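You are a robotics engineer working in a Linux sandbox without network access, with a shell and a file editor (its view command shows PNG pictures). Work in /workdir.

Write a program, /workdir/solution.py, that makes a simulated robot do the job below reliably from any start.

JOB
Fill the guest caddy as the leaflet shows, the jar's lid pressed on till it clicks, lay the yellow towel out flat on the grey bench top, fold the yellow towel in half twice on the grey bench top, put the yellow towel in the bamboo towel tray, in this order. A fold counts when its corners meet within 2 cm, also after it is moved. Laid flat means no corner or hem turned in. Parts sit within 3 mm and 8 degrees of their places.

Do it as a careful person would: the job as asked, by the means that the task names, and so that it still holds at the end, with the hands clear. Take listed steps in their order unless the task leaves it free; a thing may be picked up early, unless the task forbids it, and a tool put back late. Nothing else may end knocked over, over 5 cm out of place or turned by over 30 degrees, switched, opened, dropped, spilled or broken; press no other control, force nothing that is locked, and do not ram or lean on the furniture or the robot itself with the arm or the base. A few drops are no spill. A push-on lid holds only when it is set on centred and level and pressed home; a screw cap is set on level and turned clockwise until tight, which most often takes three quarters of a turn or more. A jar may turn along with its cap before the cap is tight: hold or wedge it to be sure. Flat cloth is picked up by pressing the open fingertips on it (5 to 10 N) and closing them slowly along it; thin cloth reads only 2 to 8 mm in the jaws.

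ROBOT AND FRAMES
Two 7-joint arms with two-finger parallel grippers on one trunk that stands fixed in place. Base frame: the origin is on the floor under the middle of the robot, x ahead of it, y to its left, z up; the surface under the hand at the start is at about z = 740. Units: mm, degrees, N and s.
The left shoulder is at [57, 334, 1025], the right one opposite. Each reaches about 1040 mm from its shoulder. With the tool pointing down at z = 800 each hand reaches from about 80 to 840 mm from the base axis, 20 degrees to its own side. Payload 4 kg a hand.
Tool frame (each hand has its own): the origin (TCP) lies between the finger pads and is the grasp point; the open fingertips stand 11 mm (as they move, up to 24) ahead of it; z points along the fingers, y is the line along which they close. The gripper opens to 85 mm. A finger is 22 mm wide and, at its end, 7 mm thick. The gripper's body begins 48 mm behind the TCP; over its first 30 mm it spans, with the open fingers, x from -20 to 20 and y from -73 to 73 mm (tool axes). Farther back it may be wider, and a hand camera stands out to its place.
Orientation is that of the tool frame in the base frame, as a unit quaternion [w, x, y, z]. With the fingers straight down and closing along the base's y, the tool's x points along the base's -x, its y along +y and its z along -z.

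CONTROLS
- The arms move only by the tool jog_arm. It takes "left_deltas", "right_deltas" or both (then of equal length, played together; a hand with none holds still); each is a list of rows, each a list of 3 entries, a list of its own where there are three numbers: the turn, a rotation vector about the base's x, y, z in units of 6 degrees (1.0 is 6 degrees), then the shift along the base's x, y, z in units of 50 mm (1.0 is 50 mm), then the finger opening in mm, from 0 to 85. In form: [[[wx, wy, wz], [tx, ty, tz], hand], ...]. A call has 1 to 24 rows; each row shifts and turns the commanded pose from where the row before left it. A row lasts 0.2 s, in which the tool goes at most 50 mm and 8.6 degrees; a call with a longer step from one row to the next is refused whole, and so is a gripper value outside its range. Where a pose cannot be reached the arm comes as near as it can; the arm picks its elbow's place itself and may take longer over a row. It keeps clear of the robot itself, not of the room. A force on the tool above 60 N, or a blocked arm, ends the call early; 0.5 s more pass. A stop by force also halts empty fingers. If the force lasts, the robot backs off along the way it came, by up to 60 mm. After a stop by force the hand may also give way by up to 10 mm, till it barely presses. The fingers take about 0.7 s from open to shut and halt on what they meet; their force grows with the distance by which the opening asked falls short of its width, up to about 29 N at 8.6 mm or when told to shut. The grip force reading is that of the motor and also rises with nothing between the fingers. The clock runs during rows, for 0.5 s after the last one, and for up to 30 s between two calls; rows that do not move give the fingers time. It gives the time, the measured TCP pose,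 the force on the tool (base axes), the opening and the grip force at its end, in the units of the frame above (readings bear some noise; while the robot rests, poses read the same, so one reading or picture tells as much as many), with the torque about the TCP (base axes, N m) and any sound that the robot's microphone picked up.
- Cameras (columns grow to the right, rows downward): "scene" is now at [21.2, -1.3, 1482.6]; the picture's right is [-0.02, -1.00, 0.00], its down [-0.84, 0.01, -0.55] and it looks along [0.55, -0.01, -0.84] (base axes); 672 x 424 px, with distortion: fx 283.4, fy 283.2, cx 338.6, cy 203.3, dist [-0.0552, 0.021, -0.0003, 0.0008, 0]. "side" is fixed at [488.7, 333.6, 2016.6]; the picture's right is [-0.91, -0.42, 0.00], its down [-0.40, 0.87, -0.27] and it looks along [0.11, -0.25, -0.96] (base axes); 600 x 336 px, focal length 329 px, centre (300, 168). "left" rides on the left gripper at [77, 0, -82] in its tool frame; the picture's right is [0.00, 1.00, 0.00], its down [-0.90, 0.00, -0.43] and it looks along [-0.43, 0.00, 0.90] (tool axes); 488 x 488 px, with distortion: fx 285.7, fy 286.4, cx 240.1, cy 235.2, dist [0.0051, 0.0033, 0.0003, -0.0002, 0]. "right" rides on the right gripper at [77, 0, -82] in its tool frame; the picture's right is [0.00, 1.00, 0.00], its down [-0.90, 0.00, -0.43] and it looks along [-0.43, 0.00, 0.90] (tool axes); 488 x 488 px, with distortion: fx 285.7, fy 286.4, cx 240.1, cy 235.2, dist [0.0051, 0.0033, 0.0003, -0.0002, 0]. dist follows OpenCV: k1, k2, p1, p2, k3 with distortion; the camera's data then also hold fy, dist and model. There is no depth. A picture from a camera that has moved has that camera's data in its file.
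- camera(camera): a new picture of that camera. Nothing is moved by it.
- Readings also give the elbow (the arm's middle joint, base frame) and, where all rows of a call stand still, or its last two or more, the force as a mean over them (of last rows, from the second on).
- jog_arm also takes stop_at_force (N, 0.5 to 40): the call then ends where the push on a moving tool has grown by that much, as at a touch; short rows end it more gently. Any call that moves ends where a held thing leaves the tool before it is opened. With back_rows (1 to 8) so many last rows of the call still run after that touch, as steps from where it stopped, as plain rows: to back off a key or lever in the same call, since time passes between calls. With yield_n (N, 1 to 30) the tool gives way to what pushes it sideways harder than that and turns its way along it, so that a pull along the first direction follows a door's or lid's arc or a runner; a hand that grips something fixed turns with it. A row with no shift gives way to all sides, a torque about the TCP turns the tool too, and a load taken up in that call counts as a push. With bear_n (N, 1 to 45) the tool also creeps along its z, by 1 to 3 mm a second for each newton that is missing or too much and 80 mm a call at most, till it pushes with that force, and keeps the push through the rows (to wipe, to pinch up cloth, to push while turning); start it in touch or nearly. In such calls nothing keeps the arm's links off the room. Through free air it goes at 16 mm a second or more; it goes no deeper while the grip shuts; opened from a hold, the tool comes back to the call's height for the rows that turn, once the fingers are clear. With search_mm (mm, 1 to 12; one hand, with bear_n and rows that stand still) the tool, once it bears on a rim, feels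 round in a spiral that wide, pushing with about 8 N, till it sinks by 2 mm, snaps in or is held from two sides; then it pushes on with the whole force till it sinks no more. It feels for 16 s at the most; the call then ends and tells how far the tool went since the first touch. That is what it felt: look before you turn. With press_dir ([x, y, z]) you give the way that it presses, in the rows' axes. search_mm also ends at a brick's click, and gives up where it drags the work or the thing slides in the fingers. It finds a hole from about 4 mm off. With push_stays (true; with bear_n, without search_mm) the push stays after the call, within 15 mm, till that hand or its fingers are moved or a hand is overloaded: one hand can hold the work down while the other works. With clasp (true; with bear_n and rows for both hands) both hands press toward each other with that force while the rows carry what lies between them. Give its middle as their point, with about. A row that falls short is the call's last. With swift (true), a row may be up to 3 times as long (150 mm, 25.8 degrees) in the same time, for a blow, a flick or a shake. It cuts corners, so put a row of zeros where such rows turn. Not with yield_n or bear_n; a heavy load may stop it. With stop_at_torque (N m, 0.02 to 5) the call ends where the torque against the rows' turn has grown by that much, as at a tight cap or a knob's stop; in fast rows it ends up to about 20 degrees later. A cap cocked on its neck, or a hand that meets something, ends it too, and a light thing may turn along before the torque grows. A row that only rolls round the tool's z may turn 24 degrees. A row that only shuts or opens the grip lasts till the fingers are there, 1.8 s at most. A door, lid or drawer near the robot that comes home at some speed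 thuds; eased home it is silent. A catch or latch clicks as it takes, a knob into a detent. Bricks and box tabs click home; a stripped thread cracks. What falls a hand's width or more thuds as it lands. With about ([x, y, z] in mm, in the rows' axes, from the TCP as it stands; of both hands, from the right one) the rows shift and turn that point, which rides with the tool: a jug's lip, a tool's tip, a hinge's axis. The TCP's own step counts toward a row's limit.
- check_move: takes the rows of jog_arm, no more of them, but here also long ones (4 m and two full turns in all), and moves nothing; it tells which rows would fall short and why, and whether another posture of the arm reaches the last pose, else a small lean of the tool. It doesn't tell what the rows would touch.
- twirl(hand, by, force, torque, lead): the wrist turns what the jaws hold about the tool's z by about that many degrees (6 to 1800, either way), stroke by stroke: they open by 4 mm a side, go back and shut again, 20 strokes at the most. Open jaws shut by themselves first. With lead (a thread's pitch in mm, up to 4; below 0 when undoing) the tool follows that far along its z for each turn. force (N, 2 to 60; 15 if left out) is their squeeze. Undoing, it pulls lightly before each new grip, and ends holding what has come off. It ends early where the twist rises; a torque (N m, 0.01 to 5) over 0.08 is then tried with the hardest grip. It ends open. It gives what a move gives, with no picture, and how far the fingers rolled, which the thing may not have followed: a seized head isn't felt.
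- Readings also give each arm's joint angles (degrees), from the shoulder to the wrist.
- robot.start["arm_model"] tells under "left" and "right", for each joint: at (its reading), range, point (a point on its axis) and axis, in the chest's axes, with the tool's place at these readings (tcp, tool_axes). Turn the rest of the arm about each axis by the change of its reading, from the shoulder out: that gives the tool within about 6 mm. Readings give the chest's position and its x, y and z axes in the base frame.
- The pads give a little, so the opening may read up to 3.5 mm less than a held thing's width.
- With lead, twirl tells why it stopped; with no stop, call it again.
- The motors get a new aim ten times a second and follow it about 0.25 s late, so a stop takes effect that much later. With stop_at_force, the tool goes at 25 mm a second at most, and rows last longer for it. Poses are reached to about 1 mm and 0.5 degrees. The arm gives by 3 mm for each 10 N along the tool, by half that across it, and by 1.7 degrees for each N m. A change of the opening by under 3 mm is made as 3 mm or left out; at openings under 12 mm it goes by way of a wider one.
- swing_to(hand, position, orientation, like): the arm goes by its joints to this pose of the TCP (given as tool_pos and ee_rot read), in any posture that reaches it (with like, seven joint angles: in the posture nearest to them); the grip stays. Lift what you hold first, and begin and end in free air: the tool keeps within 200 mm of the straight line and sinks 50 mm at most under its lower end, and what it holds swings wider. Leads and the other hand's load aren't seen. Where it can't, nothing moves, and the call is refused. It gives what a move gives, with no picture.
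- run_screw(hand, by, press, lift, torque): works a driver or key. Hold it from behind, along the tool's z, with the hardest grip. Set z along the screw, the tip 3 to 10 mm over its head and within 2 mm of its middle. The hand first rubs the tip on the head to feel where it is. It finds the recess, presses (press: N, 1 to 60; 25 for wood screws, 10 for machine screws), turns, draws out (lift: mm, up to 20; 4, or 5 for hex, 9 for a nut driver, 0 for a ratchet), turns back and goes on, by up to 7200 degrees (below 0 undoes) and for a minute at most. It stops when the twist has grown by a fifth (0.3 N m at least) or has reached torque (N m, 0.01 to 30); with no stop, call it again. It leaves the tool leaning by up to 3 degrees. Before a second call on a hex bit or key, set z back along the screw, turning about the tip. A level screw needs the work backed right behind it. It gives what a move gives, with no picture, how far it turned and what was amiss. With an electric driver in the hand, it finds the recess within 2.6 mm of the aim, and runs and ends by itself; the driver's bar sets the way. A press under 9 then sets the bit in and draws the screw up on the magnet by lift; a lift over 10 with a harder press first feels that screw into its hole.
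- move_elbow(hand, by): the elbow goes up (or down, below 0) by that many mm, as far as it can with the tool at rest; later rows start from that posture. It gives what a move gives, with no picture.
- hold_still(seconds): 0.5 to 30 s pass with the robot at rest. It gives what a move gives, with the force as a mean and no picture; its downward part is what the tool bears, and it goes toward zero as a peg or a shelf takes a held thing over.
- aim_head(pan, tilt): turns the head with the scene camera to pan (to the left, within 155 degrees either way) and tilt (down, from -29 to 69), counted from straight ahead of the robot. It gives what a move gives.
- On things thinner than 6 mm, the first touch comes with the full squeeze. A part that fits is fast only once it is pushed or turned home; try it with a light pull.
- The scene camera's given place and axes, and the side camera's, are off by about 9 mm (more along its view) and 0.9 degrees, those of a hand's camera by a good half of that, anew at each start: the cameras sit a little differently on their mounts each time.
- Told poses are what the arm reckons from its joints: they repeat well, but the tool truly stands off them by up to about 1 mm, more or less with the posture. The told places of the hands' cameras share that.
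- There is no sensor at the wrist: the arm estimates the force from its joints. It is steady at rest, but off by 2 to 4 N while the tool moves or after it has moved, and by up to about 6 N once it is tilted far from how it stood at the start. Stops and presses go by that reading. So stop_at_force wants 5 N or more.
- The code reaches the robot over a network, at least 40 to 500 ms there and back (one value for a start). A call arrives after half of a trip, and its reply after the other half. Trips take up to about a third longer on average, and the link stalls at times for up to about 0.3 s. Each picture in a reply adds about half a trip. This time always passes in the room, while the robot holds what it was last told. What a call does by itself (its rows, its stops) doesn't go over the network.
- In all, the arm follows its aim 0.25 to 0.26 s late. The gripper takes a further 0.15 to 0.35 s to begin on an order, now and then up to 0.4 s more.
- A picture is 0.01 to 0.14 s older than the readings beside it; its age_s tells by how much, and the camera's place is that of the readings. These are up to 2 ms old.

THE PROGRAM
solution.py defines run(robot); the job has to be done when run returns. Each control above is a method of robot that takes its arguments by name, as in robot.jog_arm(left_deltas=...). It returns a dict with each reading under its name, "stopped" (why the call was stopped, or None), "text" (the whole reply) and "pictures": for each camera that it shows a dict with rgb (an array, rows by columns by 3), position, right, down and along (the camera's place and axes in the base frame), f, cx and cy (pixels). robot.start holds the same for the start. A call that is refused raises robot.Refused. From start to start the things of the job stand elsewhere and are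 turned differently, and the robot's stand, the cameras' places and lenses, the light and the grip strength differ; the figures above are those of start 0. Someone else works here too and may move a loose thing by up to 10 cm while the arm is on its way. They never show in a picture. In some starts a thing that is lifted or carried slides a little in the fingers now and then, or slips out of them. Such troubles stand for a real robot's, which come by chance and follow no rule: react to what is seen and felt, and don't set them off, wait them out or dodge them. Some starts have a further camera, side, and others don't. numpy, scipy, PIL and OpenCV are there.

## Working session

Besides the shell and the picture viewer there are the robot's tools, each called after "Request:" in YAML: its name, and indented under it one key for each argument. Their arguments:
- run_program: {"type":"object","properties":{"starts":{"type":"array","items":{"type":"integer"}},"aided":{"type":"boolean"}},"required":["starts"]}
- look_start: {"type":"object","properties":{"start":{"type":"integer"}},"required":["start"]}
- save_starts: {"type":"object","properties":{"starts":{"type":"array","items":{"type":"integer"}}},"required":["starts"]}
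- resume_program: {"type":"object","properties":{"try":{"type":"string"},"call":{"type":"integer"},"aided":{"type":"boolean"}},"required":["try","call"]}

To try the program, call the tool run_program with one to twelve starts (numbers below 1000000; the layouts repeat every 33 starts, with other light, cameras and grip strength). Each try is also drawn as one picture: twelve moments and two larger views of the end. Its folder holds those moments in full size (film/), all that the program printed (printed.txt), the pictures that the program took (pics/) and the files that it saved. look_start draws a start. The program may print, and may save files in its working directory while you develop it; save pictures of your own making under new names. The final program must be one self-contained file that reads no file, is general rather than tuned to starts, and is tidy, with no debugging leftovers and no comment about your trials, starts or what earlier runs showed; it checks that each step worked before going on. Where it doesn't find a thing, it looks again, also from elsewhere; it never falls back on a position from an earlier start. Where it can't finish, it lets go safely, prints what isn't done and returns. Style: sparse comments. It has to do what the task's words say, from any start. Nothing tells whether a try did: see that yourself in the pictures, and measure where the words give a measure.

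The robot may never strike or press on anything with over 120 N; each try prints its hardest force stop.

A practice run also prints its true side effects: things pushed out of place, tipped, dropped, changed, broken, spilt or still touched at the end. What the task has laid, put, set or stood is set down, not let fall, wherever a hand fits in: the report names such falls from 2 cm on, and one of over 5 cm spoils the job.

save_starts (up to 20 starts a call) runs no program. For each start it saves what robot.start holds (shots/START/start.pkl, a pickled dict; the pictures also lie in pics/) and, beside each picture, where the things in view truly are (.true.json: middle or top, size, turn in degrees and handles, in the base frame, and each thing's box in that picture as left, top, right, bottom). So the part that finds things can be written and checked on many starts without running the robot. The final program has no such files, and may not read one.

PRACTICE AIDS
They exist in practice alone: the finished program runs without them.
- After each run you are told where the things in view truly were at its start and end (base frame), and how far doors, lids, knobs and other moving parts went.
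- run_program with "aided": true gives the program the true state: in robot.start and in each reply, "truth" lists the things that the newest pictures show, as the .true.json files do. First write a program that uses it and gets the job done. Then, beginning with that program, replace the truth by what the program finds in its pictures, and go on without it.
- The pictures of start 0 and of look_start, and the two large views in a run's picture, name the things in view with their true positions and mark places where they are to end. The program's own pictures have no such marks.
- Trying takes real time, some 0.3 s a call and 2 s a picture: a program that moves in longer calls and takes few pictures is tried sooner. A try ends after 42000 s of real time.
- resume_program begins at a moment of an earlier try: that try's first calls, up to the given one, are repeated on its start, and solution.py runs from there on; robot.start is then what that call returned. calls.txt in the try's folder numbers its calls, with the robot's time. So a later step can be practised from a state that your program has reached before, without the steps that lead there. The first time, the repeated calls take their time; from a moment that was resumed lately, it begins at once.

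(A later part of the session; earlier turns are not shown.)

```bash
cd /workdir; cat dev/p10_core.py
```

```text
"""Fills the guest caddy, then lays out, folds and puts away the yellow towel.

Lengths are in mm and angles in degrees, in the base frame unless a name says otherwise.
"""
import contextlib
import copy
import functools
import itertools
from collections import namedtuple

import cv2
import numpy as np
from scipy.ndimage import gaussian_filter1d, maximum_filter1d, minimum_filter1d
from scipy.optimize import least_squares
from scipy.spatial.transform import Rotation

X, Y, Z = np.eye(3)
DOWN = np.diag([-1.0, 1.0, -1.0])
BENCH_WIDTH, BENCH_DEPTH, WALL_GAP, FRONT_LIP = 1140.0, 780.0, 17.0, 11.0
CAMERA_AT = np.array([77.0, 0.0, -82.0])
CAMERA_TILT = 25.5
JOINT_STEP = 10.0
PRESS = {"press_dir": [0, 0, -1]}
TOOL_BALLS = np.array([[0, 0, -260, 48], [0, 0, -210, 46], [0, 0, -165, 46], [0, 0, -120, 42], [0, 30, -70, 36],
                       [0, -30, -70, 36], [0, 22, -20, 22], [0, -22, -20, 22], [0, 14, 10, 15], [0, -14, 10, 15],
                       [82, 0, -93, 32], [52, 24, -180, 28], [52, -24, -180, 28]], float)


class Trouble(Exception):
    """A step did not work out."""


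def persist(step, tries, mend=lambda: None):
    """Repeats a step till it works, mending things after each failure."""
    for left in reversed(range(tries)):
        try:
            return step()
        except Trouble as trouble:
            report("Trouble", trouble)
            mend()
            if not left:
                raise


# ---------------------------------------------------------------- geometry

def vec(*parts):
    return np.hstack(parts).astype(float)


def norm(v):
    return float(np.linalg.norm(v))


def unit(v):
    return np.asarray(v, float) / max(norm(v), 1e-9)


def turn(axis, degrees):
    return cv2.Rodrigues(np.asarray(axis, float) * np.radians(degrees))[0]


def rotvec(R):
    return Rotation.from_matrix(R).as_rotvec(degrees=True)


def heading(v):
    return float(np.degrees(np.arctan2(v[1], v[0])))


def toward(degrees):
    return turn(Z, degrees) @ X


def wrap(degrees, period=360.0):
    return (degrees + period / 2) % period - period / 2


def orthonormal(M):
    u, _, v = np.linalg.svd(M)
    return u @ v


def facing(yaw, pitch=0.0):
    """Tool axes with the camera behind a hand that faces yaw; pitch swings the fingers forward."""
    return turn(Z, yaw) @ turn(Y, -pitch) @ DOWN


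def tip_ahead(opening):
    return float(np.interp(opening, [0, 20, 40, 60, 85], [24, 24, 22.5, 19, 11]))


class Pose(namedtuple("Pose", "p R")):
    def __matmul__(self, other):
        return Pose(self.p + self.R @ other.p, self.R @ other.R)

    def inverse(self):
        return Pose(-self.R.T @ self.p, self.R.T)

    def apply(self, points):
        return np.asarray(points, float) @ self.R.T + self.p

    def shifted(self, by):
        return Pose(self.p + by, self.R)

    def at_height(self, z):
        return Pose(vec(self.p[:2], z), self.R)

    def blend(self, other, t):
        return Pose(self.p + t * (other.p - self.p), turn(rotvec(other.R @ self.R.T), t) @ self.R)

    def steps_to(self, other, step, angle):
        return max(norm(other.p - self.p) / step, norm(rotvec(other.R @ self.R.T)) / angle)

    @property
    def yaw(self):
        return heading(self.R[:, 0])


def standing(x, y, z, yaw=0.0):
    return Pose(vec(x, y, z), turn(Z, yaw))


# ---------------------------------------------------------------- arms

class Chain:
    """Kinematics of one arm."""

    def __init__(self, model, chest):
        self.limits = np.array(model["range"], float)
        self.at = np.array(model["at"], float)
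        self.points = np.array(model["point"], float) + chest
        self.axes = np.array([unit(a) for a in model["axis"]])
        self.tool = Pose(vec(model["tcp"]) + chest, orthonormal(np.array(model["tool_axes"]).T))
        self.upright, points, axes = self.forward(np.zeros(7))
        self.signs = np.sign(axes.sum(1))
        self.shoulder = vec(points[0, :2], points[1, 2])
        self.lengths = np.diff(vec(points[1::2, 2], self.upright.p[2]))

    def forward(self, q):
        R, t, points, axes = np.eye(3), np.zeros(3), [], []
        for point, axis, angle in zip(self.points, self.axes, q - self.at):
            points.append(R @ point + t)
            axes.append(R @ axis)
            R = R @ turn(axis, angle)
            t = points[-1] - R @ point
        return Pose(t, R) @ self.tool, np.array(points), np.array(axes)

    def settle(self, q, goal, rounds):
        """Least joint motion onto a pose, as the arm's own controller makes it."""
        for _ in range(rounds):
            pose, points, axes = self.forward(q)
            error = np.concatenate([goal.p - pose.p, 300 * cv2.Rodrigues(goal.R @ pose.R.T)[0].ravel()])
            if norm(error) < 1:
                break
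            J = np.vstack([np.cross(axes, pose.p - points).T, 300 * axes.T])
            q = q + np.degrees(J.T @ np.linalg.solve(J @ J.T + 50 * np.eye(6), error))
        return q, norm(error)

    def follow(self, q, poses):
        """Joint angles along straight moves through the poses, or None if out of reach."""
        track, here = [q], self.forward(q)[0]
        for goal in poses:
            count = int(here.steps_to(goal, 40, 10)) + 1
            for i in range(count):
                q, error = self.settle(q, here.blend(goal, (i + 1) / count), 5)
                if error > 3:
                    return None
                track.append(q)
            here = goal
        return track

    def stations(self, q, poses):
        """Joint angles at each of the poses in turn."""
        return [q := self.follow(q, [pose])[-1] for pose in poses]

    def postures(self, goal):
        """Joint angles that reach a pose, for several places of the elbow."""
        upper, fore, hand = self.lengths
        wrist = goal.p - hand * goal.R[:, 2] - self.shoulder
        span = norm(wrist)
        if not 240 < span < upper + fore - 0.5:
            return
        along = wrist / span
        up = unit(Z - along * along[2])
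        foot = (upper ** 2 - fore ** 2 + span ** 2) / (2 * span)
        for swivel in range(-75, 76, 15):
            elbow = along * foot + turn(along, swivel) @ up * np.sqrt(upper ** 2 - foot ** 2)
            u, f = unit(elbow), unit(wrist - elbow)
            bend = np.degrees(np.arccos(np.clip(u @ f, -1, 1)))
            x = unit(f - u * (u @ f))
            shoulder = np.column_stack([x, np.cross(u, x), u])
            rest = (shoulder @ turn(Y, bend)).T @ goal.R @ self.upright.R.T
            for a, b in itertools.product(self.twists(shoulder), self.twists(rest)):
                q = wrap(vec(a, bend, b) * self.signs)
                if self.margin(q) > 0 and abs(q[0]) < 120 and abs(q[2]) < 130:
                    q, error = self.settle(q, goal, 8)
                    if error < 3:
                        yield q

    @staticmethod
    def twists(R):
        a = vec(heading(R[:2, 2]), np.degrees(np.arccos(np.clip(R[2, 2], -1, 1))), heading((-R[2, 0], R[2, 1])))
        return a, a * [1, -1, 1] + [180, 0, 180]

    def margin(self, q):
        return min((q - self.limits[:, 0]).min(), (self.limits[:, 1] - q).min())

    def body(self, q):
        """Balls (x, y, z, radius) that stand for the arm and its gripper."""
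        pose, points, _ = self.forward(q)
        links = np.vstack([np.linspace(self.shoulder, points[3], 7)[:-1], np.linspace(points[3], points[5], 6)])
        return np.vstack([np.c_[links, np.full(12, 48.0)], np.c_[pose.apply(TOOL_BALLS[:, :3]), TOOL_BALLS[:, 3]]])


def apart(a, b):
    return float((np.linalg.norm(a[:, None, :3] - b[:, :3], axis=2) - a[:, 3:] - b[:, 3]).min())


class Hand:
    """One arm and its gripper."""

    def __init__(self, rig, name):
        self.rig, self.name = rig, name
        self.side = 1 if name == "left" else -1
        self.chain = Chain(rig.state["arm_model"][name], vec(rig.state["chest position"]))
        self.grip = 85.0 if self.opening > 80 else 0.0
        self.mount, self.grey = np.zeros(6), None

    def reading(self, key):
        return self.rig.state[f"{self.name}_{key}"]

    @property
    def pose(self):
        w, x, y, z = self.reading("ee_rot")
        return Pose(vec(self.reading("tool_pos")), Rotation.from_quat([x, y, z, w]).as_matrix())

    @property
    def joints(self):
        return vec(self.reading("joint angles"))

    @property
    def opening(self):
        return self.reading("opening")

    @property
    def force(self):
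        return vec(self.reading("contact_force"))

    def awkwardness(self, q):
        bench = self.rig.bench
        pose, points, _ = self.chain.forward(q)
        elbow, wrist = points[3], points[5]
        gap = min(*bench.room([elbow, wrist, *pose.apply([[0, 0, -150], CAMERA_AT])]) - [50, 46, 42, 25],
                  min(elbow[2], wrist[2]) - bench.z - 100)
        balls = pose.apply(TOOL_BALLS[:, :3])
        near = min([(shape.distance(at, balls) - TOOL_BALLS[:, 3]).min() for shape, at in self.rig.obstacles], default=np.inf)
        return (max(0, 40 - gap) ** 2 / 120 + max(0, 18 - near) ** 2 / 25
                + max(0, 14 - self.chain.margin(q)) ** 2 / 12 + max(0, 10 - abs(q[1])) / 10
                + max(0, 210 - norm(elbow[:2])) / 10 + max(0, 130 - self.side * elbow[1]) / 40)

    def strain(self, track):
        """How awkward a run of postures is, not counting a way out of the first; from 10 on it is not safe."""
        if track is None:
            return np.inf
        costs = [self.awkwardness(q) for q in track]
        while len(costs) > 1 and costs[1] < costs[0] + 0.05:
            del costs[0]
        jump = np.abs(np.diff(track, axis=0)).max() if len(track) > 1 else 0
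        return max(costs) + max(0, jump - 22) / 3

    def eased(self, pose, axis=None):
        """The pose, leant about the fingertips just enough to be well within reach."""
        upper, fore, hand = self.chain.lengths
        tips = pose.apply([0, 0, 24])
        axis = unit(np.cross(tips - self.chain.shoulder, Z)) if axis is None else axis
        for lean in sorted(range(-60, 80, 2), key=abs):
            R = turn(axis, lean) @ pose.R
            wrist = tips - (hand + 24) * R[:, 2] - self.chain.shoulder
            span = norm(wrist)
            if 290 < span < 708:
                inner = np.degrees(np.arccos((span ** 2 + fore ** 2 - upper ** 2) / (2 * span * fore)))
                forearm = turn(unit(np.cross(Z, wrist)), inner) @ unit(wrist)
                if forearm @ R[:, 2] > np.cos(np.radians(103)):
                    return Pose(tips - 24 * R[:, 2], R)
        return pose

    def clear(self, track):
        """Whether a run of postures keeps away from the other arm as it stands."""
        other = self.rig.other(self)
        there = other.chain.body(other.joints)
        gaps = [apart(self.chain.body(q), there) for q in track]
        return min(gaps) > min(12, gaps[0] - 2)

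    def ways(self, poses, limit=10.0):
        """Strain and first joint angles of the ways through the poses, best first."""
        found = []
        for q in self.chain.postures(poses[0]):
            if (q[5] > -25 or self.joints[5] < 0) and self.awkwardness(q) < limit:
                strain = max(self.awkwardness(q), self.strain(self.chain.follow(q, poses[1:])))
                if strain < limit:
                    found.append((strain, q))
        return sorted(found, key=lambda way: way[0] + norm(way[1] - self.joints) / 400)

    def can_swing(self, a, b):
        track = [a + (b - a) * t for t in np.linspace(0, 1, int(np.abs(b - a).max() / 10) + 2)]
        places = np.array([self.chain.forward(q)[0].p for q in track])
        line = np.linspace(places[0], places[-1], len(places))
        return (self.strain(track) < 10 and self.clear(track) and (places - line)[:, 2].min() > -20
                and np.linalg.norm(places - line, axis=1).max() < 70)

    def swing(self, goal, q):
        x, y, z, w = Rotation.from_matrix(goal.R).as_quat()
        self.rig.call("swing_to", hand=self.name, position=goal.p.tolist(), orientation=[w, x, y, z], like=q.tolist())
        if self.rig.stopped:
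            raise Trouble(self.rig.stopped)

    def swing_route(self, a, b, depth=3):
        """Postures that keep a swing from a to b near the straight line."""
        if self.can_swing(a, b):
            return [b]
        if depth == 0:
            return None
        middle = (a + b) / 2
        place = (self.chain.forward(a)[0].p + self.chain.forward(b)[0].p) / 2
        middle, error = self.chain.settle(middle, Pose(place, self.chain.forward(middle)[0].R), 12)
        if error > 3:
            return None
        first, second = self.swing_route(a, middle, depth - 1), self.swing_route(middle, b, depth - 1)
        return first and second and first + second

    def route(self, goal, then=(), heed=True):
        """Strain, arrival posture and swings (none for a straight move) of the best way to a pose."""
        # A turn of half a circle could go either way round, so it is left to a swing.
        track = self.chain.follow(self.joints, [goal]) if norm(rotvec(goal.R @ self.pose.R.T)) < 174 else None
        best = np.inf, None, []
        if track is not None and (not heed or self.clear(track)):
            best = max(self.strain(track), self.strain(self.chain.follow(track[-1], then))), track[-1], []
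        for strain, q in self.ways([goal, *then], min(10, best[0] - 1.5)) if best[0] > 2 else ():
            swings = self.swing_route(self.joints, q) if heed else [q]
            if swings:
                return strain + 1.5, q, swings
        return best

    def travel(self, goal, then=(), grip=None):
        """Goes through free air to a pose, in a posture that also suits the poses after it."""
        strain, _, swings = self.route(goal, then)
        if strain >= 10:
            raise Trouble(f"the {self.name} hand has no safe way to {goal.p.round()}")
        for q in swings:
            self.swing(goal if q is swings[-1] else self.chain.forward(q)[0], q)
        if not swings:
            self.move(goal, grip=grip)
        elif grip is not None:
            self.set_grip(grip)

    def move(self, *poses, grip=None, **options):
        if grip is not None:
            self.grip = float(grip)
        self.rig.move({self: poses}, **options)

    def shift(self, by, **options):
        self.move(self.pose.shifted(by), **options)

    def home_in(self, goal, within=0.45, tries=5):
        for _ in range(tries):
            if norm((self.pose.p - goal.p)[:2]) < within and self.pose.steps_to(goal, 1.5, 0.5) < 1:
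                return
            self.move(goal)

        if opening != self.grip:
            self.grip = float(opening)
            self.stay(1)

    def stay(self, rows, **options):
        self.rig.play({self: [(self.pose, self.grip)] * rows}, **options)

    def park(self):
        self.travel(self.eased(Pose(self.rig.bench.at(170, self.side * 360, 280), facing(self.side * 80))))

    def look(self):
        view = View(self.rig.picture(self.name), self)
        if self.grey is None:
            self.grey = view.grey(self.rig.bench)
        return view

    def look_at(self, target, yaw, pitch, distance):
        """Takes a picture with a point in the middle of the part that the fingers leave free."""
        for aside, more in itertools.product((0, -25, 25, -50, 50), (0, 12, -12, 24)):
            R = facing(yaw + aside, pitch + more)
            pose = Pose(target - R @ (CAMERA_AT + distance * turn(Y, -10) @ Z), R)
            if self.route(pose)[0] < 5:
                self.travel(pose, grip=85)
                return self.look()
        raise Trouble(f"the {self.name} hand cannot look at {target.round()}")


class Rig:
    """The robot, with its newest readings."""

    def __init__(self, robot):
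        self.robot = robot
        self.state = dict(robot.start)
        self.stopped, self.sounds = None, []
        self.hands = self.left, self.right = Hand(self, "left"), Hand(self, "right")
        self.views = [View(picture) for name, picture in self.state["pictures"].items() if name not in ("left", "right")]
        self.bench, self.obstacles = find_bench(self.views), []

    def leave_walls(self):
        for hand in self.hands:
            if self.bench.room(hand.pose.p) < 120:
                hand.shift(hand.side * Y * (self.bench.room(hand.pose.p) - 120))

    def resurvey(self, views):
        self.views += views
        self.bench = find_bench(self.views, self.bench)
        report("bench", vars(self.bench))

    def call(self, control, **arguments):
        try:
            reply = getattr(self.robot, control)(**arguments)
        except self.robot.Refused as refusal:
            raise Trouble(f"{control} was refused: {refusal}") from refusal
        self.state.update(reply)
        self.stopped = reply.get("stopped")
        if reply.get("heard"):
            self.sounds.append(str(reply["heard"]))
        return reply

    def picture(self, camera):
        return self.call("camera", camera=camera)["pictures"][camera]

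    def wait(self, seconds):
        self.call("hold_still", seconds=seconds)

    def other(self, hand):
        return self.left if hand is self.right else self.right

    def play(self, tracks, **options):
        """Plays a list of (pose, opening) for each hand, one entry to a row."""
        rows = {}
        for hand, track in tracks.items():
            before = [hand.pose] + [pose for pose, _ in track]
            rows[f"{hand.name}_deltas"] = [
                [(rotvec(b.R @ a.R.T) / 6).tolist(), ((b.p - a.p) / 50).tolist(), float(np.clip(opening, 0, 85))]
                for a, (b, opening) in zip(before, track)]
            hand.grip = float(track[-1][1])
        for first in range(0, len(track), 24):
            self.call("jog_arm", **{key: value[first:first + 24] for key, value in rows.items()}, **options)
            if self.stopped:
                break

    def move(self, paths, step=40.0, angle=8.0, may_stop=False, roughly=False, **options):
        """Moves the hands together, in straight lines through equally many poses."""
        paths = {hand: [hand.pose, *path] for hand, path in paths.items()}
        legs = [max(path[i].steps_to(path[i + 1], step, angle) for path in paths.values())
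                for i in range(len(next(iter(paths.values()))) - 1)]
        marks = np.cumsum([0, *np.maximum(legs, 1e-6)])

        def pose_at(hand, time):
            t = np.interp(time, marks, np.arange(len(marks)))
            i = min(int(t), len(legs) - 1)
            return paths[hand][i].blend(paths[hand][i + 1], t - i)

        # Rows that ask for fast joints make the arm throw its elbow outward, so they are shortened.
        times = np.linspace(0, marks[-1], int(np.ceil(marks[-1])) + 1)
        effort = np.ones(len(times) - 1)
        for hand in paths:
            track = [hand.joints]
            for time in times[1:]:
                track.append(hand.chain.settle(track[-1], pose_at(hand, time), 5)[0])
            effort = np.maximum(effort, np.abs(np.diff(track, axis=0)).max(1) / JOINT_STEP)
        spent = np.cumsum([0, *np.minimum(effort, 4)])
        times = np.interp(np.linspace(0, spent[-1], int(np.ceil(spent[-1] - 1e-6)) + 1)[1:], spent, times)
        self.play({hand: [(pose_at(hand, time), hand.grip) for time in times] for hand in paths}, **options)
        if self.stopped and not may_stop and "stop_at_force" not in options:
            raise Trouble(self.stopped)
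        short = {hand: path[-1:] for hand, path in paths.items() if hand.pose.steps_to(path[-1], 15, 6) > 1}
        if short and not (self.stopped or roughly or "bear_n" in options):
            self.move(short, step, angle, may_stop, True, **options)
            for hand, (goal,) in short.items():
                if not self.stopped and hand.pose.steps_to(goal, 15, 6) > 1:
                    raise Trouble(f"the {hand.name} hand fell short of {goal.p.round()}")


class Bench:
    """The bench top, which has walls at its sides and back."""

    def __init__(self, front, left, z):
        self.front, self.left, self.z = front, left, z

    @property
    def right(self):
        return self.left - BENCH_WIDTH

    @property
    def middle(self):
        return self.left - BENCH_WIDTH / 2

    def at(self, x, y, height=0.0):
        return vec(self.front + x, self.middle + y, self.z + height)

    def room(self, points):
        """How far points are from the walls, and from whatever leans on the back one."""
        x, y, z = np.transpose(points)
        back = self.front + np.minimum(BENCH_DEPTH, 585 + 0.7 * (z - self.z))
        return np.minimum(BENCH_WIDTH / 2 - abs(y - self.middle), back - x)
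```

```bash
cd /workdir; cat dev/p40_outline.py dev/dev_common.py dev/m1.py dev/four.py dev/x49.py; ls runs | tail -30
```

```text
# ---------------------------------------------------------------- seeing the towel

TOWEL_SHORT, TOWEL_LONG = 294.0, 392.0
Corner = namedtuple("Corner", "p inward angle sides")


class Quad(namedtuple("Quad", "points corners gap")):
    """Far left, near left, near right and far right; corners has None where the outline has no square one."""

    @property
    def sides(self):
        """Lengths of the left, near, right and far side."""
        return np.linalg.norm(np.roll(self.points, -1, 0) - self.points, axis=1)

    @property
    def yaw(self):
        return heading(self.points[0] - self.points[1] + self.points[3] - self.points[2])


def yellowness(rgb, grey):
    """Above 1 for the towel, below 1 for wood; glare pales them both."""
    r, g, b = np.moveaxis(rgb / grey, -1, 0)
    return (np.minimum(r, g) - b) / (np.maximum(r, g) + 0.08) / np.interp(rgb[..., 0], [190, 245], [0.41, 0.315])


def fit_line(points):
    middle = points.mean(0)
    along = np.linalg.svd(points - middle, full_matrices=False)[2][0]
    return middle, along * np.sign(along @ (points[-1] - points[0]))


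def cross(a, b):
    return a[..., 0] * b[..., 1] - a[..., 1] * b[..., 0]


def meet(first, second):
    (p, u), (q, v) = first, second
    return p + u * cross(q - p, v) / cross(u, v)


def see_towel(views, bench, z, wooden, cell=1.5):
    """The outline of the largest yellow patch, laid on a level plane; near wooden things it has to be more yellow."""
    grid = Grid(bench.front - 60, bench.front + BENCH_DEPTH - 60, bench.right, bench.left, cell)
    score, light, seen = np.zeros(grid.shape), np.zeros(grid.shape), np.zeros(grid.shape, bool)
    doubtful = np.uint8(grid.points(z)[..., 0] < bench.front + 5)
    for view in views:
        rgb, valid = view.plan(grid, z)
        fresh = valid & ~seen
        score[fresh] = yellowness(rgb[fresh], view.grey(bench))
        light[fresh] = np.log(rgb[fresh][:, :2].mean(1) + 5)
        seen |= valid
        eye = view.camera().p
        for points in wooden:
            shadow = eye + (points - eye) * (z - eye[2]) / (points[:, 2:] - eye[2])
            hull = cv2.convexHull(np.int32((shadow[:, :2] - grid.origin)[:, ::-1] / cell))
            cv2.polylines(cv2.fillPoly(doubtful, [hull], 1), [hull], True, 1, round(30 / cell))
    core = cv2.morphologyEx(np.uint8(score > 0.65 + 0.35 * doubtful), cv2.MORPH_OPEN, np.ones((3, 3)))
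    count, labels = cv2.connectedComponents(cv2.dilate(core, np.ones((5, 5))) & (score > 0.6))
    weight = np.bincount(labels[(core > 0) & (score > 1)], minlength=count)
    if weight.max() * cell ** 2 < 2500:
        return None
    mask = (labels == weight.argmax()).astype(np.uint8)
    cells = max(cv2.findContours(mask, cv2.RETR_EXTERNAL, cv2.CHAIN_APPROX_NONE)[0], key=len)[:, 0, ::-1]
    blind = cv2.dilate((~seen).astype(np.uint8), np.ones((7, 7)), borderValue=1)[tuple(cells.T)] > 0
    return Outline(gaussian_filter1d(grid.place(cells), 1.2, axis=0, mode="wrap"), blind, grid, light)


class Outline:
    """The towel's silhouette as an anticlockwise rim with a point at each millimetre; blind marks where sight ends."""

    def __init__(self, rim, blind, grid, light):
        self.grid, self.light = grid, light
        run = np.cumsum(np.linalg.norm(rim - np.roll(rim, 1, 0), axis=1))
        marks = np.arange(run[0], run[-1])
        self.rim = np.c_[np.interp(marks, run, rim[:, 0]), np.interp(marks, run, rim[:, 1])]
        self.blind = np.interp(marks, run, blind) > 0
        if cross(self.rim, np.roll(self.rim, -1, 0)).sum() < 0:
            self.rim, self.blind = self.rim[::-1], self.blind[::-1]
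        slices = cross(self.rim, np.roll(self.rim, -1, 0)) / 2
        self.area = slices.sum()
        self.middle = slices @ (self.rim + np.roll(self.rim, -1, 0)) / (3 * self.area)
        self.corners = self.find_corners()

    def straight_run(self, start, way):
        """The rim points from one of them on, as far as they keep to a line."""
        order = (start + way * np.arange(min(450, len(self.rim) // 2))) % len(self.rim)
        points, end = self.rim[order], 20
        while end + 5 < len(points) and not self.blind[order[end:end + 5]].any():
            chord = unit(points[end + 5] - points[3])
            if np.abs(cross(points[3:end + 5] - points[3], chord)).max() > 2.5 + end / 70:
                break
            end += 5
        return points[3:end]

    def find_corners(self):
        back, ahead = np.roll(self.rim, 20, 0) - self.rim, np.roll(self.rim, -20, 0) - self.rim
        angles = np.degrees(np.arctan2(cross(ahead, back), (ahead * back).sum(1))) % 360
        sharpest = minimum_filter1d(angles, 31, mode="wrap")
        clear = ~maximum_filter1d(self.blind, 41, mode="wrap")
        corners = []
        for i in np.flatnonzero((angles == sharpest) & (angles < 140) & clear):
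            runs = [self.straight_run(i, way) for way in (1, -1)]
            (_, u), (_, v) = lines = [fit_line(run[:50]) for run in runs]
            tip = meet(*lines) if abs(cross(u, v)) > 0.3 else self.rim[i]
            tip = tip if norm(tip - self.rim[i]) < 8 else self.rim[i]
            angle = np.degrees(np.arccos(np.clip(u @ v, -1, 1)))
            corners.append(Corner(tip, heading(u + v), angle, [run[-1] - tip for run in runs]))
        return corners

    def quad(self, yaw=0.0):
        box = cv2.boxPoints(cv2.minAreaRect(self.rim.astype(np.float32)))
        yaw += wrap(heading(box[1] - box[0]) - yaw, 90)
        points, corners = [], []
        for outward in yaw + np.array([45, 135, 225, 315]):
            tip = self.rim[(self.rim @ toward(outward)[:2]).argmax()]
            corner = next((c for c in self.corners if norm(c.p - tip) < 10 and abs(c.angle - 90) < 20), None)
            points.append(corner.p if corner else tip)
            corners.append(corner)
        polygon = np.float32(points)
        gap = max(abs(cv2.pointPolygonTest(polygon, tuple(p), True)) for p in self.rim[::4].tolist())
        return Quad(np.array(points), corners, np.inf if self.blind.any() else gap)

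    def short_hems(self):
        """Pairs of square corners with a short hem between them, which runs anticlockwise."""
        square = [c for c in self.corners if abs(c.angle - 90) < 18]
        return [(a, b) for a, b in itertools.permutations(square, 2) if -30 < norm(b.p - a.p) - TOWEL_SHORT < 12
                and abs(wrap(heading(b.p - a.p) - a.inward + 45)) < 22 and abs(wrap(heading(a.p - b.p) - b.inward - 45)) < 22]

    def dark_lines(self, origin, along, across, stretch, depth, width):
        """For each millimetre across, how much darker than its flanks a line along the stretch is."""
        points = origin + np.arange(*stretch)[:, None, None] * unit(along) + np.arange(depth)[:, None] * unit(across)
        cells = np.float32((points - self.grid.origin) / self.grid.cell)
        profile = gaussian_filter1d(cv2.remap(self.light, cells[..., ::-1], None, cv2.INTER_LINEAR).mean(0), width / 6)
        return (np.minimum(np.roll(profile, width), np.roll(profile, -width)) - profile)[:-width] * (np.arange(depth - width) >= width)

    def face_down(self, quad):
        """Whether the woven L runs round the near left or far right corner; that way up, the weave skews the first fold wrongly."""
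        def darkness(i):
            long, short = quad.points[i ^ 1] - quad.points[i], quad.points[3 - i] - quad.points[i]
            return (self.dark_lines(quad.points[i], short, long, (25, 95), 195, 12)[135:].max()
                    + self.dark_lines(quad.points[i], long, short, (100, 140), 145, 12)[90:].max())

        report("marks", [round(darkness(i), 3) for i in range(4)])
        return max(map(darkness, (1, 3))) > max(map(darkness, (0, 2))) + 0.015

    def shortfall(self, quad):
        """How far the top layer of the folded towel stops short of the near left corner."""
        far, corner, right, _ = quad.points
        lines = (self.dark_lines(corner, far - corner, right - corner, (28, 48), 120, 6),
                 self.dark_lines(corner, right - corner, far - corner, (35, 55), 150, 6))
        return norm([np.flatnonzero(darkness > 0.035).max(initial=0) for darkness in lines])

    def span(self, yaw, depth=45):
        """The left and the right end of the near side, each where the lines that enclose its corner meet."""
        axes = turn(Z, yaw)[:2, :2]
        x, y = (self.rim @ axes).T
        sides = y[x < x.min() + depth].max(), y[x < x.min() + depth].min()
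        return [axes @ (x[np.abs(y - side) < depth].min(), side) for side in sides]

np.set_printoptions(precision=1, suppress=True, linewidth=200, legacy='1.25')
import os, pickle, builtins, traceback
_LOG = open('log.txt', 'w', buffering=1) if 'runs' in os.getcwd() else None
def print(*a, **k): builtins.print(*a, **k, file=_LOG)
START = int(os.environ.get('N') or (os.getcwd().split('start')[-1].split('_')[0] if 'start' in os.getcwd() else 0))
def resumed(robot):
    if 'arm_model' not in robot.start:
        first = pickle.load(open(f'/workdir/shots/{START % 33}/start.pkl', 'rb'))
        robot.start = {**first, **robot.start, 'resumed': True}
    import glob, json
    for f in glob.glob(f'/workdir/shots/{START % 33}/pics/*.true.json'):
        for t in json.load(open(f))['things']: TRUTH[t['name']] = t
def guarded(f):
    def run(robot):
        resumed(robot)
        try: f(robot)
        except Exception:
            print(traceback.format_exc()); builtins.print(traceback.format_exc()[-200:])
    return run
_call = Rig.call
TRUTH = {}
import time as _time
_T0 = _time.time(); print('wall clock', _T0)
def _predict(h, rows):
    p, q, big = h.pose, h.joints, 0
    for w, t, g in rows:
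        p = Pose(p.p + 50 * np.array(t), turn(w, 6) @ p.R)
        n = h.chain.settle(q, p, 6)[0]; big = max(big, np.abs(n - q).max()); q = n
    return q, big
def _logged(self, control, **a):
    pred = {h: _predict(h, a[h.name + '_deltas']) for h in self.hands if h.name + '_deltas' in a}
    r = _call(self, control, **a)
    for h, (q, big) in pred.items():
        if not r['stopped'] and np.abs(q - h.joints).max() > 6: print('   ELBOW?', h.name, 'predicted', q.round(), 'step', round(big, 1))
    self.n = getattr(self, 'n', 0) + 1
    for t in r.get('truth', []): TRUTH[t['name']] = t
    if control == 'camera':
        t = TRUTH.get('yellow towel')
        print(f'#{self.n} camera', a['camera'], (str(t['own_corners']).replace('.0',''), t['lies_open'], t['top_z']) if t and SHOW_TOWEL else '')
    else:
        hs = [h for h in self.hands if h.name + '_deltas' in a or a.get('hand') == h.name] or self.hands
        o = {k: v for k, v in a.items() if k not in ('left_deltas', 'right_deltas', 'position', 'orientation', 'like', 'hand')}
        extra = {k: v for k, v in r.items() if not k.startswith(('left_', 'right_', 'chest', 'head', 'truth', 'pictures', 'text', 'time_s', 'stopped')) and 'joints allow' not in k}
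        print(f'#{self.n} {control[:5]} t={r["time_s"]} w={_time.time()-_T0:.0f}', o or '', *[f'{h.name[0]} {h.pose.p} j{np.round(h.joints).astype(int)} F{h.force} o{h.opening}' for h in hs], (r['stopped'] or '')[:110], extra or '')
    if r.get('time_s', 0) > CAP: raise RuntimeError('time cap')
    return r
CAP = 1e9
Rig.call = _logged
SHOW_TOWEL = False
def truth_bench(robot):
    for t in robot.start.get('truth', []): TRUTH[t['name']] = t
    b = TRUTH['grey bench top']['top']
    return Bench(b[0] - 390, b[1] + 570, 740.0)
def note(view, o):
    if o is None: return print('   no outline')
    print('   outline area %.0f' % o.area, 'blind %.2f' % o.blind.mean(), *['%s a%d s%d/%d' % (c.p.round(), c.angle, norm(c.sides[0]), norm(c.sides[1])) for c in o.corners])

NAMES={'green bottle':'green shampoo bottle','yellow bottle':'yellow conditioner bottle','blue bottle':'blue shower gel bottle','pink bottle':'pink body milk bottle','jar':'cotton pad jar','tumbler':'white tumbler','soap dish':'guest soap dish','soap':'lavender soap bar','lid':'wooden jar lid','caddy':'walnut guest caddy','towel tray':'bamboo towel tray'}
def report(what, *a):
    a=list(a)
    if a and isinstance(a[0],Shape):
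        sh,s=a[:2]; t=TRUTH.get(NAMES[sh.name],{}); c=s.pose.apply(sh.size*Z/2)
        a[:2]=[sh.name,c,'yaw %.1f'%s.pose.yaw if sh.period else '','q %.2f %.2f %.2f'%tuple(s[1:]),'err',c-vec(t.get('centre',t.get('top',[0,0,0]))),'tilt',t.get('tilt'),'|']
    print('  >',what,*a)
import sys,glob,re,numpy as np
for run in sys.argv[1:]:
  for d in sorted(glob.glob(f'/workdir/runs/{run}_start*')):
    log=open(d+'/log.txt').read()
    if 'SCORE fold1' not in log: continue
    seg=log.split('SCORE flat')[1].split('SCORE fold1')[0]
    c=np.array(eval(re.search(r'SCORE flat.*?(\[\[.*\]\])',log)[1]),float)[:,:2]; m=c.mean(0)
    I={('F' if p[0]>m[0] else 'N')+('L' if p[1]>m[1] else 'R'):i for i,p in enumerate(c)}
    f=np.array(eval(re.search(r'SCORE fold1.*?(\[\[.*\]\])',log)[1]),float)[:,:2]; ac=f[I['FL']]-f[I['FR']]; ac/=np.linalg.norm(ac); A=np.array([[ac[1],-ac[0]],ac])
    L0,L1,R0,R1=f[[I[k] for k in('FL','NL','FR','NR')]]@A.T
    pl=re.search(r'> plan ([\d.]+) (.*)',seg); H={h:(int(t),int(l),np.array(p.replace(',',' ').split(),float)) for h,t,l,p in re.findall(r"\('(\w+)', (-?\d+), (-?\d+), [\d.]+, array\(\[(.*?)\]",pl[2])}
    ml,mr=(c[I['FL']]+c[I['NL']])/2,(c[I['FR']]+c[I['NR']])/2; ac=(ml-mr)/np.linalg.norm(ml-mr); A=np.array([[ac[1],-ac[0]],ac])
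    rows=[l for l in seg.split('\n') if 'bear_n' in l]; P=lambda l,h:np.array(re.search(rf' {h} \[(.*?)\]',l)[1].split(),float)
    print(d[-3:],'L%+3.0f%+3.0f R%+3.0f%+3.0f'%(*(L1-L0),*(R1-R0)),'B' if (L1-L0)[1]>9 else 'A',{h[0]:v[:2] for h,v in H.items()},'aimL',(A@(H['left'][2]-ml)).round(),'aimR',(A@(H['right'][2]-mr)).round(),'at',(A@(P(rows[-1],'l')[:2]-ml)).round(),(A@(P(rows[-1],'r')[:2]-mr)).round(),re.findall(r'pinched (.*)',seg),'x%d'%m[0],'len',int(np.linalg.norm(c[I['FL']]-c[I['NL']])),int(np.linalg.norm(c[I['FR']]-c[I['NR']])))
# four.py RUN...: corners L1, R1, R0 relative to L0 in the frame of the halved towel (x to the crease, y left), with heights
import sys,glob,re,numpy as np
for run in sys.argv[1:]:
  for d in sorted(glob.glob(f'/workdir/runs/{run}_start*')):
    log=open(d+'/log.txt').read()
    ev=[(m[1],int(m[3]),np.array(eval(m[4]),float)) for m in re.finditer(r'SCORE (\w+) t ([\d.]+) .*spread (\d+) .*?(\[\[.*\]\])',log)]
    Q=[(m[1],np.array(eval(m[2]),float)) for m in re.finditer(r'> (fold1|fold2|slid) (\[\[.*?\]\])',log)]
    out=[d.split('start')[-1]]
    for tag,sp,c in ev:
        if tag=='flat':
            m=c.mean(0); I={('F' if p[0]>m[0] else 'N')+('L' if p[1]>m[1] else 'R'):i for i,p in enumerate(c)}; ix=[I[k] for k in ('FL','NL','NR','FR')]; continue
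        P=c[ix]
        if tag=='fold1':
            ac=(P[0]-P[3])[:2]; ac/=np.linalg.norm(ac); A=np.array([[ac[1],-ac[0]],ac]); Q.pop(0); continue
        if tag=='slid': 
            q=Q.pop(0)[1]; ac=q[0]-q[1]+q[3]-q[2]; ac/=np.linalg.norm(ac); A=np.array([ac,[-ac[1],ac[0]]])
        if tag=='fold2': Q.pop(0)
        if tag=='tray': A=np.eye(2)
        r=(P[1:,:2]-P[0,:2])@A.T
        out.append(tag[0]+' '+' '.join('%+3.0f%+4.0f'%tuple(v) for v in r)+' z'+','.join('%d'%(z-740) for z in P[:,2])+' s%d'%sp)
    if len(out)>1: print(*out,sep=' | ')
MOCK='V' in os.environ
def own(): return np.array(TRUTH['yellow towel']['own_corners'],float)
def find_bench(views,before=None): return Bench(0,0,740.)
def setup(robot):
    rig=Rig(robot); RIG.append(rig); b=rig.bench=truth_bench(robot)
    c=TRUTH['walnut guest caddy']; w=TowelWork(rig,standing(*c['centre'][:2],740,c['yaw'])); w.lane=b.middle-165
    w.tray=standing(*b.at(420,-440))
    return w
def variant():
    ls=open('/workdir/dev/queue.txt').read().strip().split('\n')
    if not MOCK: open('/workdir/dev/queue.txt','w').write('\n'.join(ls[1:]))
    return ls[0]
def say(*a): print(*a); builtins.print(*a)
@guarded
def run(robot):
    w=setup(robot); rig=w.rig; L,R=rig.hands; v=variant(); say(v)
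    log=open(f'/workdir/runs/{SRC}_start{START}/log.txt').read(); import re
    q=np.array(eval(re.search(r'> fold1 (\[\[.*?\]\])',log)[1]),float); end,start=q[1:3]
    c=np.array(eval(re.search(r'SCORE flat.*?(\[\[.*\]\])',log)[1]),float); m=c.mean(0)
    I={('F' if p[0]>m[0] else 'N')+('L' if p[1]>m[1] else 'R'):i for i,p in enumerate(c)}; ix=[I[k] for k in ('FL','NL','NR','FR')]
    goal=start+unit(end-start)*(norm(end-start)+298)/2; along=heading(goal-start); ahead,behind=flat(along),flat(along-90)
    insets={L:15,R:168}
    w.holds={h:Hold(h,Pinch(start+32*ahead+insets[h]*behind,along,6,78,5),t,0) for h,t in ((L,-90),(R,90))}
    def pose(h,short,height,tilt,aside=3): return w.holds[h].pose(Spot(goal-short*ahead+(insets[h]+aside)*behind,height,along,tilt))
    def go(l,r,step=15,**k): rig.move({h:[pose(h,*s) for s in ss] for h,ss in ((L,l),(R,r)) if ss},step=step,**k)
    def land(short=70,height=20,tl=48,tr=0,more=8): go([(short+12,height+25,tl),(short,height,tl)],[(short+12,height+25+more,tr),(short,height+more,tr)])
    def grip(o,orr=None): rig.play({L:[(L.pose,o)],R:[(R.pose,orr or o)]})
    def opn(os_,k=-1,hands=(L,R),pad=2,keep=0):
        # k=-1: the leading finger stays; k=+1: the trailing one stays
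        g0={h:max(h.opening,12) if h.grip else 12 for h in hands}
        rig.play({h:[(h.pose.shifted(k*w.holds[h].along*(o-g0[h])/2+keep*h.pose.R[:,2]*(tip_ahead(g0[h])-tip_ahead(o))),o) for o in list(os_)+[os_[-1]]*pad] for h in hands})
    def by(l,r,step=8): rig.move({h:[h.eased(h.pose.shifted(vec(a*ahead,z))) for a,z in ss] for h,ss in ((L,l),(R,r)) if ss},step=step)
    def pic(tag='',cams=('left',)):
        for c in cams: rig.picture(c)
        P=own()[ix]; r=np.c_[(P[:,:2]-goal)@behind,(P[:,:2]-goal)@ahead,P[:,2]-740]
        say(tag,' '.join('%s%+.0f%+.0f^%.0f'%(n,*p) for n,p in zip(('L0','L1','R1','R0'),r)),'s%.0f'%max(norm((a-b)[:2]) for a in r for b in r),'top%.0f'%(TRUTH['yellow towel']['top_z']-740))
    def fin(cams=('left',)): by([(0,60)],[(0,60)],30); pic('end',cams)
    exec(v,{**globals(),**locals()})
SRC='062'
CAP=1e9
062_start201
062_start202
062_start203
062_start204
062_start205
062_start210
062_start214
062_start222
062_start230
063_start198
064_start198
065_start198
066_start198
067_start198
068_start198
069_start198
070_start198
071_start198
072_start231
072_start232
072_start233
072_start234
072_start243
072_start247
072_start248
072_start255
072_start256
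072_start258
072_start261
072_start263
```

```bash
cd /workdir; ls dev | tr '\n' ' '; echo; for f in $(ls dev/x*.py | sort -V | tail -32); do echo "$f: $(grep -m3 -E '^def |^#' $f | cut -c1-70 | tr '\n' ';')"; done; python3 dev/four.py 062 072; python3 dev/m1.py 072 | cut -c1-200
```

```text
base0.py build.sh c.sh cal0.npy cal1.npy dev_common.py exp.py fake15.py fake3.py fake30.py fake40.py fake42.py fake8.py final.py flatpics.py folds.py four.py g.sh geo0.py kin0.py last.py lay.py lg.sh m1.py mock.py mockall.sh modes.py mont.py none.py off.py old2_p50.py old3_p50.py old4_p50.py old4_p55.py old5_p10.py old5_p50.py old5_p55.py old6_p30.py old6_p35.py old6_p55.py old7_p55.py old8_p40.py old8_p50.py old8_p55.py old_p50.py opens.py ov.py p10_core.py p20_vision.py p25_bench.py p30_parts.py p35_caddy.py p40_outline.py p50_cloth.py p55_towel.py p90_main.py pick.py prof.py queue.txt s.sh sheet.py strip.py t1.py t10.py t11.py t12.py t13.py t14.py t15.py t2.py t20.py t21.py t22.py t23.py t24.py t3.py t4.py t5.py t6.py t7.py t8.py t9.py tl.py x1.py x10.py x11.py x12.py x13.py x14.py x15.py x16.py x17.py x18.py x19.py x2.py x20.py x21.py x22.py x23.py x24.py x25.py x3.py x30.py x4.py x40.py x41.py x42.py x43.py x44.py x45.py x46.py x47.py x48.py x49.py x5.py x6.py x7.py x8.py x9.py xl.py xlib.py 
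dev/x7.py: def corners(): return np.array(TRUTH['yellow towel']['own_corners'],fl;def nearest(o,p): return min(o.corners,key=lambda c:norm(c.p-p)+abs(c.;def run(robot):;
dev/x8.py: def inject(w):;def caddy_score():;def do_caddy(robot):;
dev/x9.py: def corners(): return np.array(TRUTH['yellow towel']['own_corners'],fl;def run(robot):;
dev/x10.py: def corners(): return np.array(TRUTH['yellow towel']['own_corners'],fl;def fold(w,P,goals,tops):;def run(robot):;
dev/x11.py: def corners(): return np.array(TRUTH['yellow towel']['own_corners'],fl;def run(robot):;
dev/x12.py: def corners(): return np.array(TRUTH['yellow towel']['own_corners'],fl;def fold(w,P,goals,tops,back,brush=True):;def transfer(w,c,g,P,fin):;
dev/x13.py: def corners(): return np.array(TRUTH['yellow towel']['own_corners'],fl;def fold(w,P,goals,tops,back,brush=True):;def transfer(w,c,g,P,fin):;
dev/x14.py: def corners(): return np.array(TRUTH['yellow towel']['own_corners'],fl;def run(robot):;
dev/x15.py: def score(tag):;def run(robot):;
dev/x16.py: def run(robot):;
dev/x17.py: def run(robot):;
dev/x18.py: def run(robot):;
dev/x19.py: def run(robot):;
dev/x20.py: def run(robot):;
dev/x21.py: def run(robot):;
dev/x22.py: def run(robot):;
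dev/x23.py: def run(robot):;
dev/x24.py: def run(robot):;
dev/x25.py: def run(robot):;
dev/x30.py: def score(tag):;def calibrate(rig,hand,caddy):;def begin(robot):;
dev/x40.py: def score(tag):;def show(tag,q): report(tag,q.points.round().astype(int).tolist(),q.si;def towel_only(robot):;
dev/x41.py: def run(robot):;
dev/x42.py: def own(): return np.array(TRUTH['yellow towel']['own_corners'],float);def frame_of(left,right,z): return standing(*(left+right)/2,z,heading(;def snap(w):;
dev/x43.py: 
dev/x44.py: def run(robot):;
dev/x45.py: def own(): return np.array(TRUTH['yellow towel']['own_corners'],float);def frame_of(left,right,z): return standing(*(left+right)/2,z,heading(;def snap(w):;
dev/x46.py: def own(): return np.array(TRUTH['yellow towel']['own_corners'],float);def relay(w,quad):;def run(robot):;
dev/x47.py: def own(): return np.array(TRUTH['yellow towel']['own_corners'],float);def setup(robot):;def variant():;
dev/x48.py: 
dev/x49.py: def own(): return np.array(TRUTH['yellow towel']['own_corners'],float);def find_bench(views,before=None): return Bench(0,0,740.);def setup(robot):;
dev/xl.py: def corners(): return np.array([[336,-300],[330,-321],[324,-321],[327,;def score(tag):;def setup(robot):;
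dev/xlib.py: def corners(): return np.array(TRUTH['yellow towel']['own_corners'],fl;def tipped(h,tips,yaw,pitch=0):;def low(h,xy,yaw,z,g,pitch=0):;
198 | f -11  +6  -2 -51  +5 -91 z3,8,38,31 s99 | s -10  +7  -7 -30  -3 -98 z3,8,37,35 s105 | t  +0 +10  +8 -27  +6 -93 z9,16,41,41 s103
199 | f -12  +5  -9  +9  -7 -20 z3,7,19,27 s29 | s -13  +5 -10  +9  -8 -20 z3,6,18,26 s29 | t  +0  +8  +6 +13  +6 -15 z9,14,24,30 s28
201 | f  -9  +7  -6 +10  -1-105 z3,8,13,32 s116 | s  -8  +7  -5 +11  -6-109 z3,8,13,32 s120 | t  +7 +12 +10 +15  +4-105 z9,14,19,41 s120
202 | f -10 +13  -8 +22  +7 +11 z3,11,17,21 s23 | s  -9 +14  -7 +22  +6 +10 z3,11,17,21 s23 | t  +3 +14  +7 +24 +12 +10 z9,18,23,27 s25
204 | f -10 +11  -6 +11  -3  -5 z3,10,16,29 s17 | s -10 +12  -6 +11  -3  -5 z3,10,16,28 s18 | t  -2 +13  +2 +13  +0  -3 z9,16,22,32 s16
205 | f -16  +5  +1 +16  +8  -2 z3,3,15,20 s25 | s -15  +7  +3 +16  +8  -3 z3,3,15,20 s25 | t  -2  +9 +18 +21 +25  +2 z9,13,21,26 s28
210 | f  -9  +6  +4 +15  +1  -7 z3,15,16,21 s22 | s  -9  +6  +3 +14  -1  -8 z3,15,16,21 s22 | t  +3  +9 +14 +18  +5  -6 z9,22,22,23 s26
214 | f -15  +2 -12 +13  -5  -2 z3,6,14,20 s18 | s -14  +5 -10 +15  -6  -2 z3,7,14,20 s18 | t  +0  +9 +11 +23  +7  +6 z9,15,20,26 s25
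222 | f -13  +7  -5  +9  -2 -10 z3,4,19,23 s20 | s -13  +9  -5 +10  -4 -10 z3,4,19,23 s21 | t  -6  +9  +1 +11  -3  -9 z9,14,23,28 s20
231 | f -15  +4 -15  +4  -9 -14 z3,4,13,25 s19 | s -15  +5 -14  +6 -11 -15 z3,4,13,23 s21 | t  +1 +10  +0 +11  -5 -10 z9,14,21,30 s22
232 | f  -6 +14  -1 -11 +138-178 z3,13,15,19 s240 | s  -7 +15  -1 -10 +144-173 z3,13,15,19 s242 | t  +4 +17 +13  -3 +152-166 z9,20,21,36 s235
255 | f -18  +5 -17  +2 -21 -21 z3,7,15,18 s30 | s -17  +6 -15  +4 -22 -19 z3,7,15,17 s29 | t  -3  +9  -3  +8 -13 -13 z9,16,21,24 s24
256 | f  -9 +12  -9  -5  +4 -13 z3,9,20,25 s28 | s  -8 +12  -8  -6  +4 -13 z3,9,21,25 s28 | t  -1 +12  -1  -2 +11  -8 z9,15,26,31 s23
258 | f  -9  +4 -11  +3 -16 -19 z3,11,17,24 s25 | s  -9  +5 -10  +4 -16 -17 z3,11,17,24 s23 | t  -5  +5 -10  +4 -23 -19 z9,18,23,29 s30
263 | f -11 +11 -16  +3 -20  -9 z3,6,11,17 s22 | s -11 +11 -16  +2 -19 -11 z3,6,12,18 s23 | t  -6 +12 -15  +4 -24 -13 z9,13,19,24 s31
231 L-14 +4 R -5 +2 A {'r': (-90, 0), 'l': (90, 0)} aimL [ -2. -15.] aimR [-3. 12.] at [ -1. -19.] [-1. 14.] ['[6.0, 6.5]'] x448 len 396 397
232 L -5+15 R-17+15 B {'r': (90, 0), 'l': (90, 0)} aimL [ -3. -16.] aimR [-2. 11.] at [ -2. -22.] [-0. 14.] ['[4.0, 4.0]'] x449 len 397 397
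233 L-12+13 R-16+13 B {'r': (90, 0), 'l': (90, 0)} aimL [  0. -16.] aimR [ 1. 14.] at [  0. -20.] [ 3. 17.] ['[7.6, 4.4]'] x440 len 397 399
255 L-18 +5 R +2 +0 A {'r': (90, 0), 'l': (90, 0)} aimL [  2. -17.] aimR [ 3. 10.] at [  3. -22.] [ 6. 13.] ['[6.5, 6.5]'] x450 len 394 399
256 L -8+11 R-15+10 B {'r': (90, 0), 'l': (90, 0)} aimL [  1. -18.] aimR [ 0. 12.] at [  2. -22.] [ 3. 15.] ['[6.8, 7.2]'] x443 len 394 397
258 L -9 +5 R -1 +4 A {'r': (90, 0), 'l': (90, 0)} aimL [ -2. -13.] aimR [-3. 14.] at [ -1. -17.] [-1. 17.] ['[7.6, 8.4]'] x447 len 397 397
261 L-27+17 R-32+18 B {'r': (90, 0), 'l': (90, 0)} aimL [ -2. -14.] aimR [-3. 14.] at [ -1. -18.] [-1. 17.] ['[6.0, 6.8]'] x447 len 390 398
263 L-10+12 R-19 +7 B {'r': (90, 0), 'l': (90, 0)} aimL [ -0. -16.] aimR [ 0. 13.] at [  0. -19.] [ 2. 16.] ['[8.0, 7.2]'] x443 len 396 398
```

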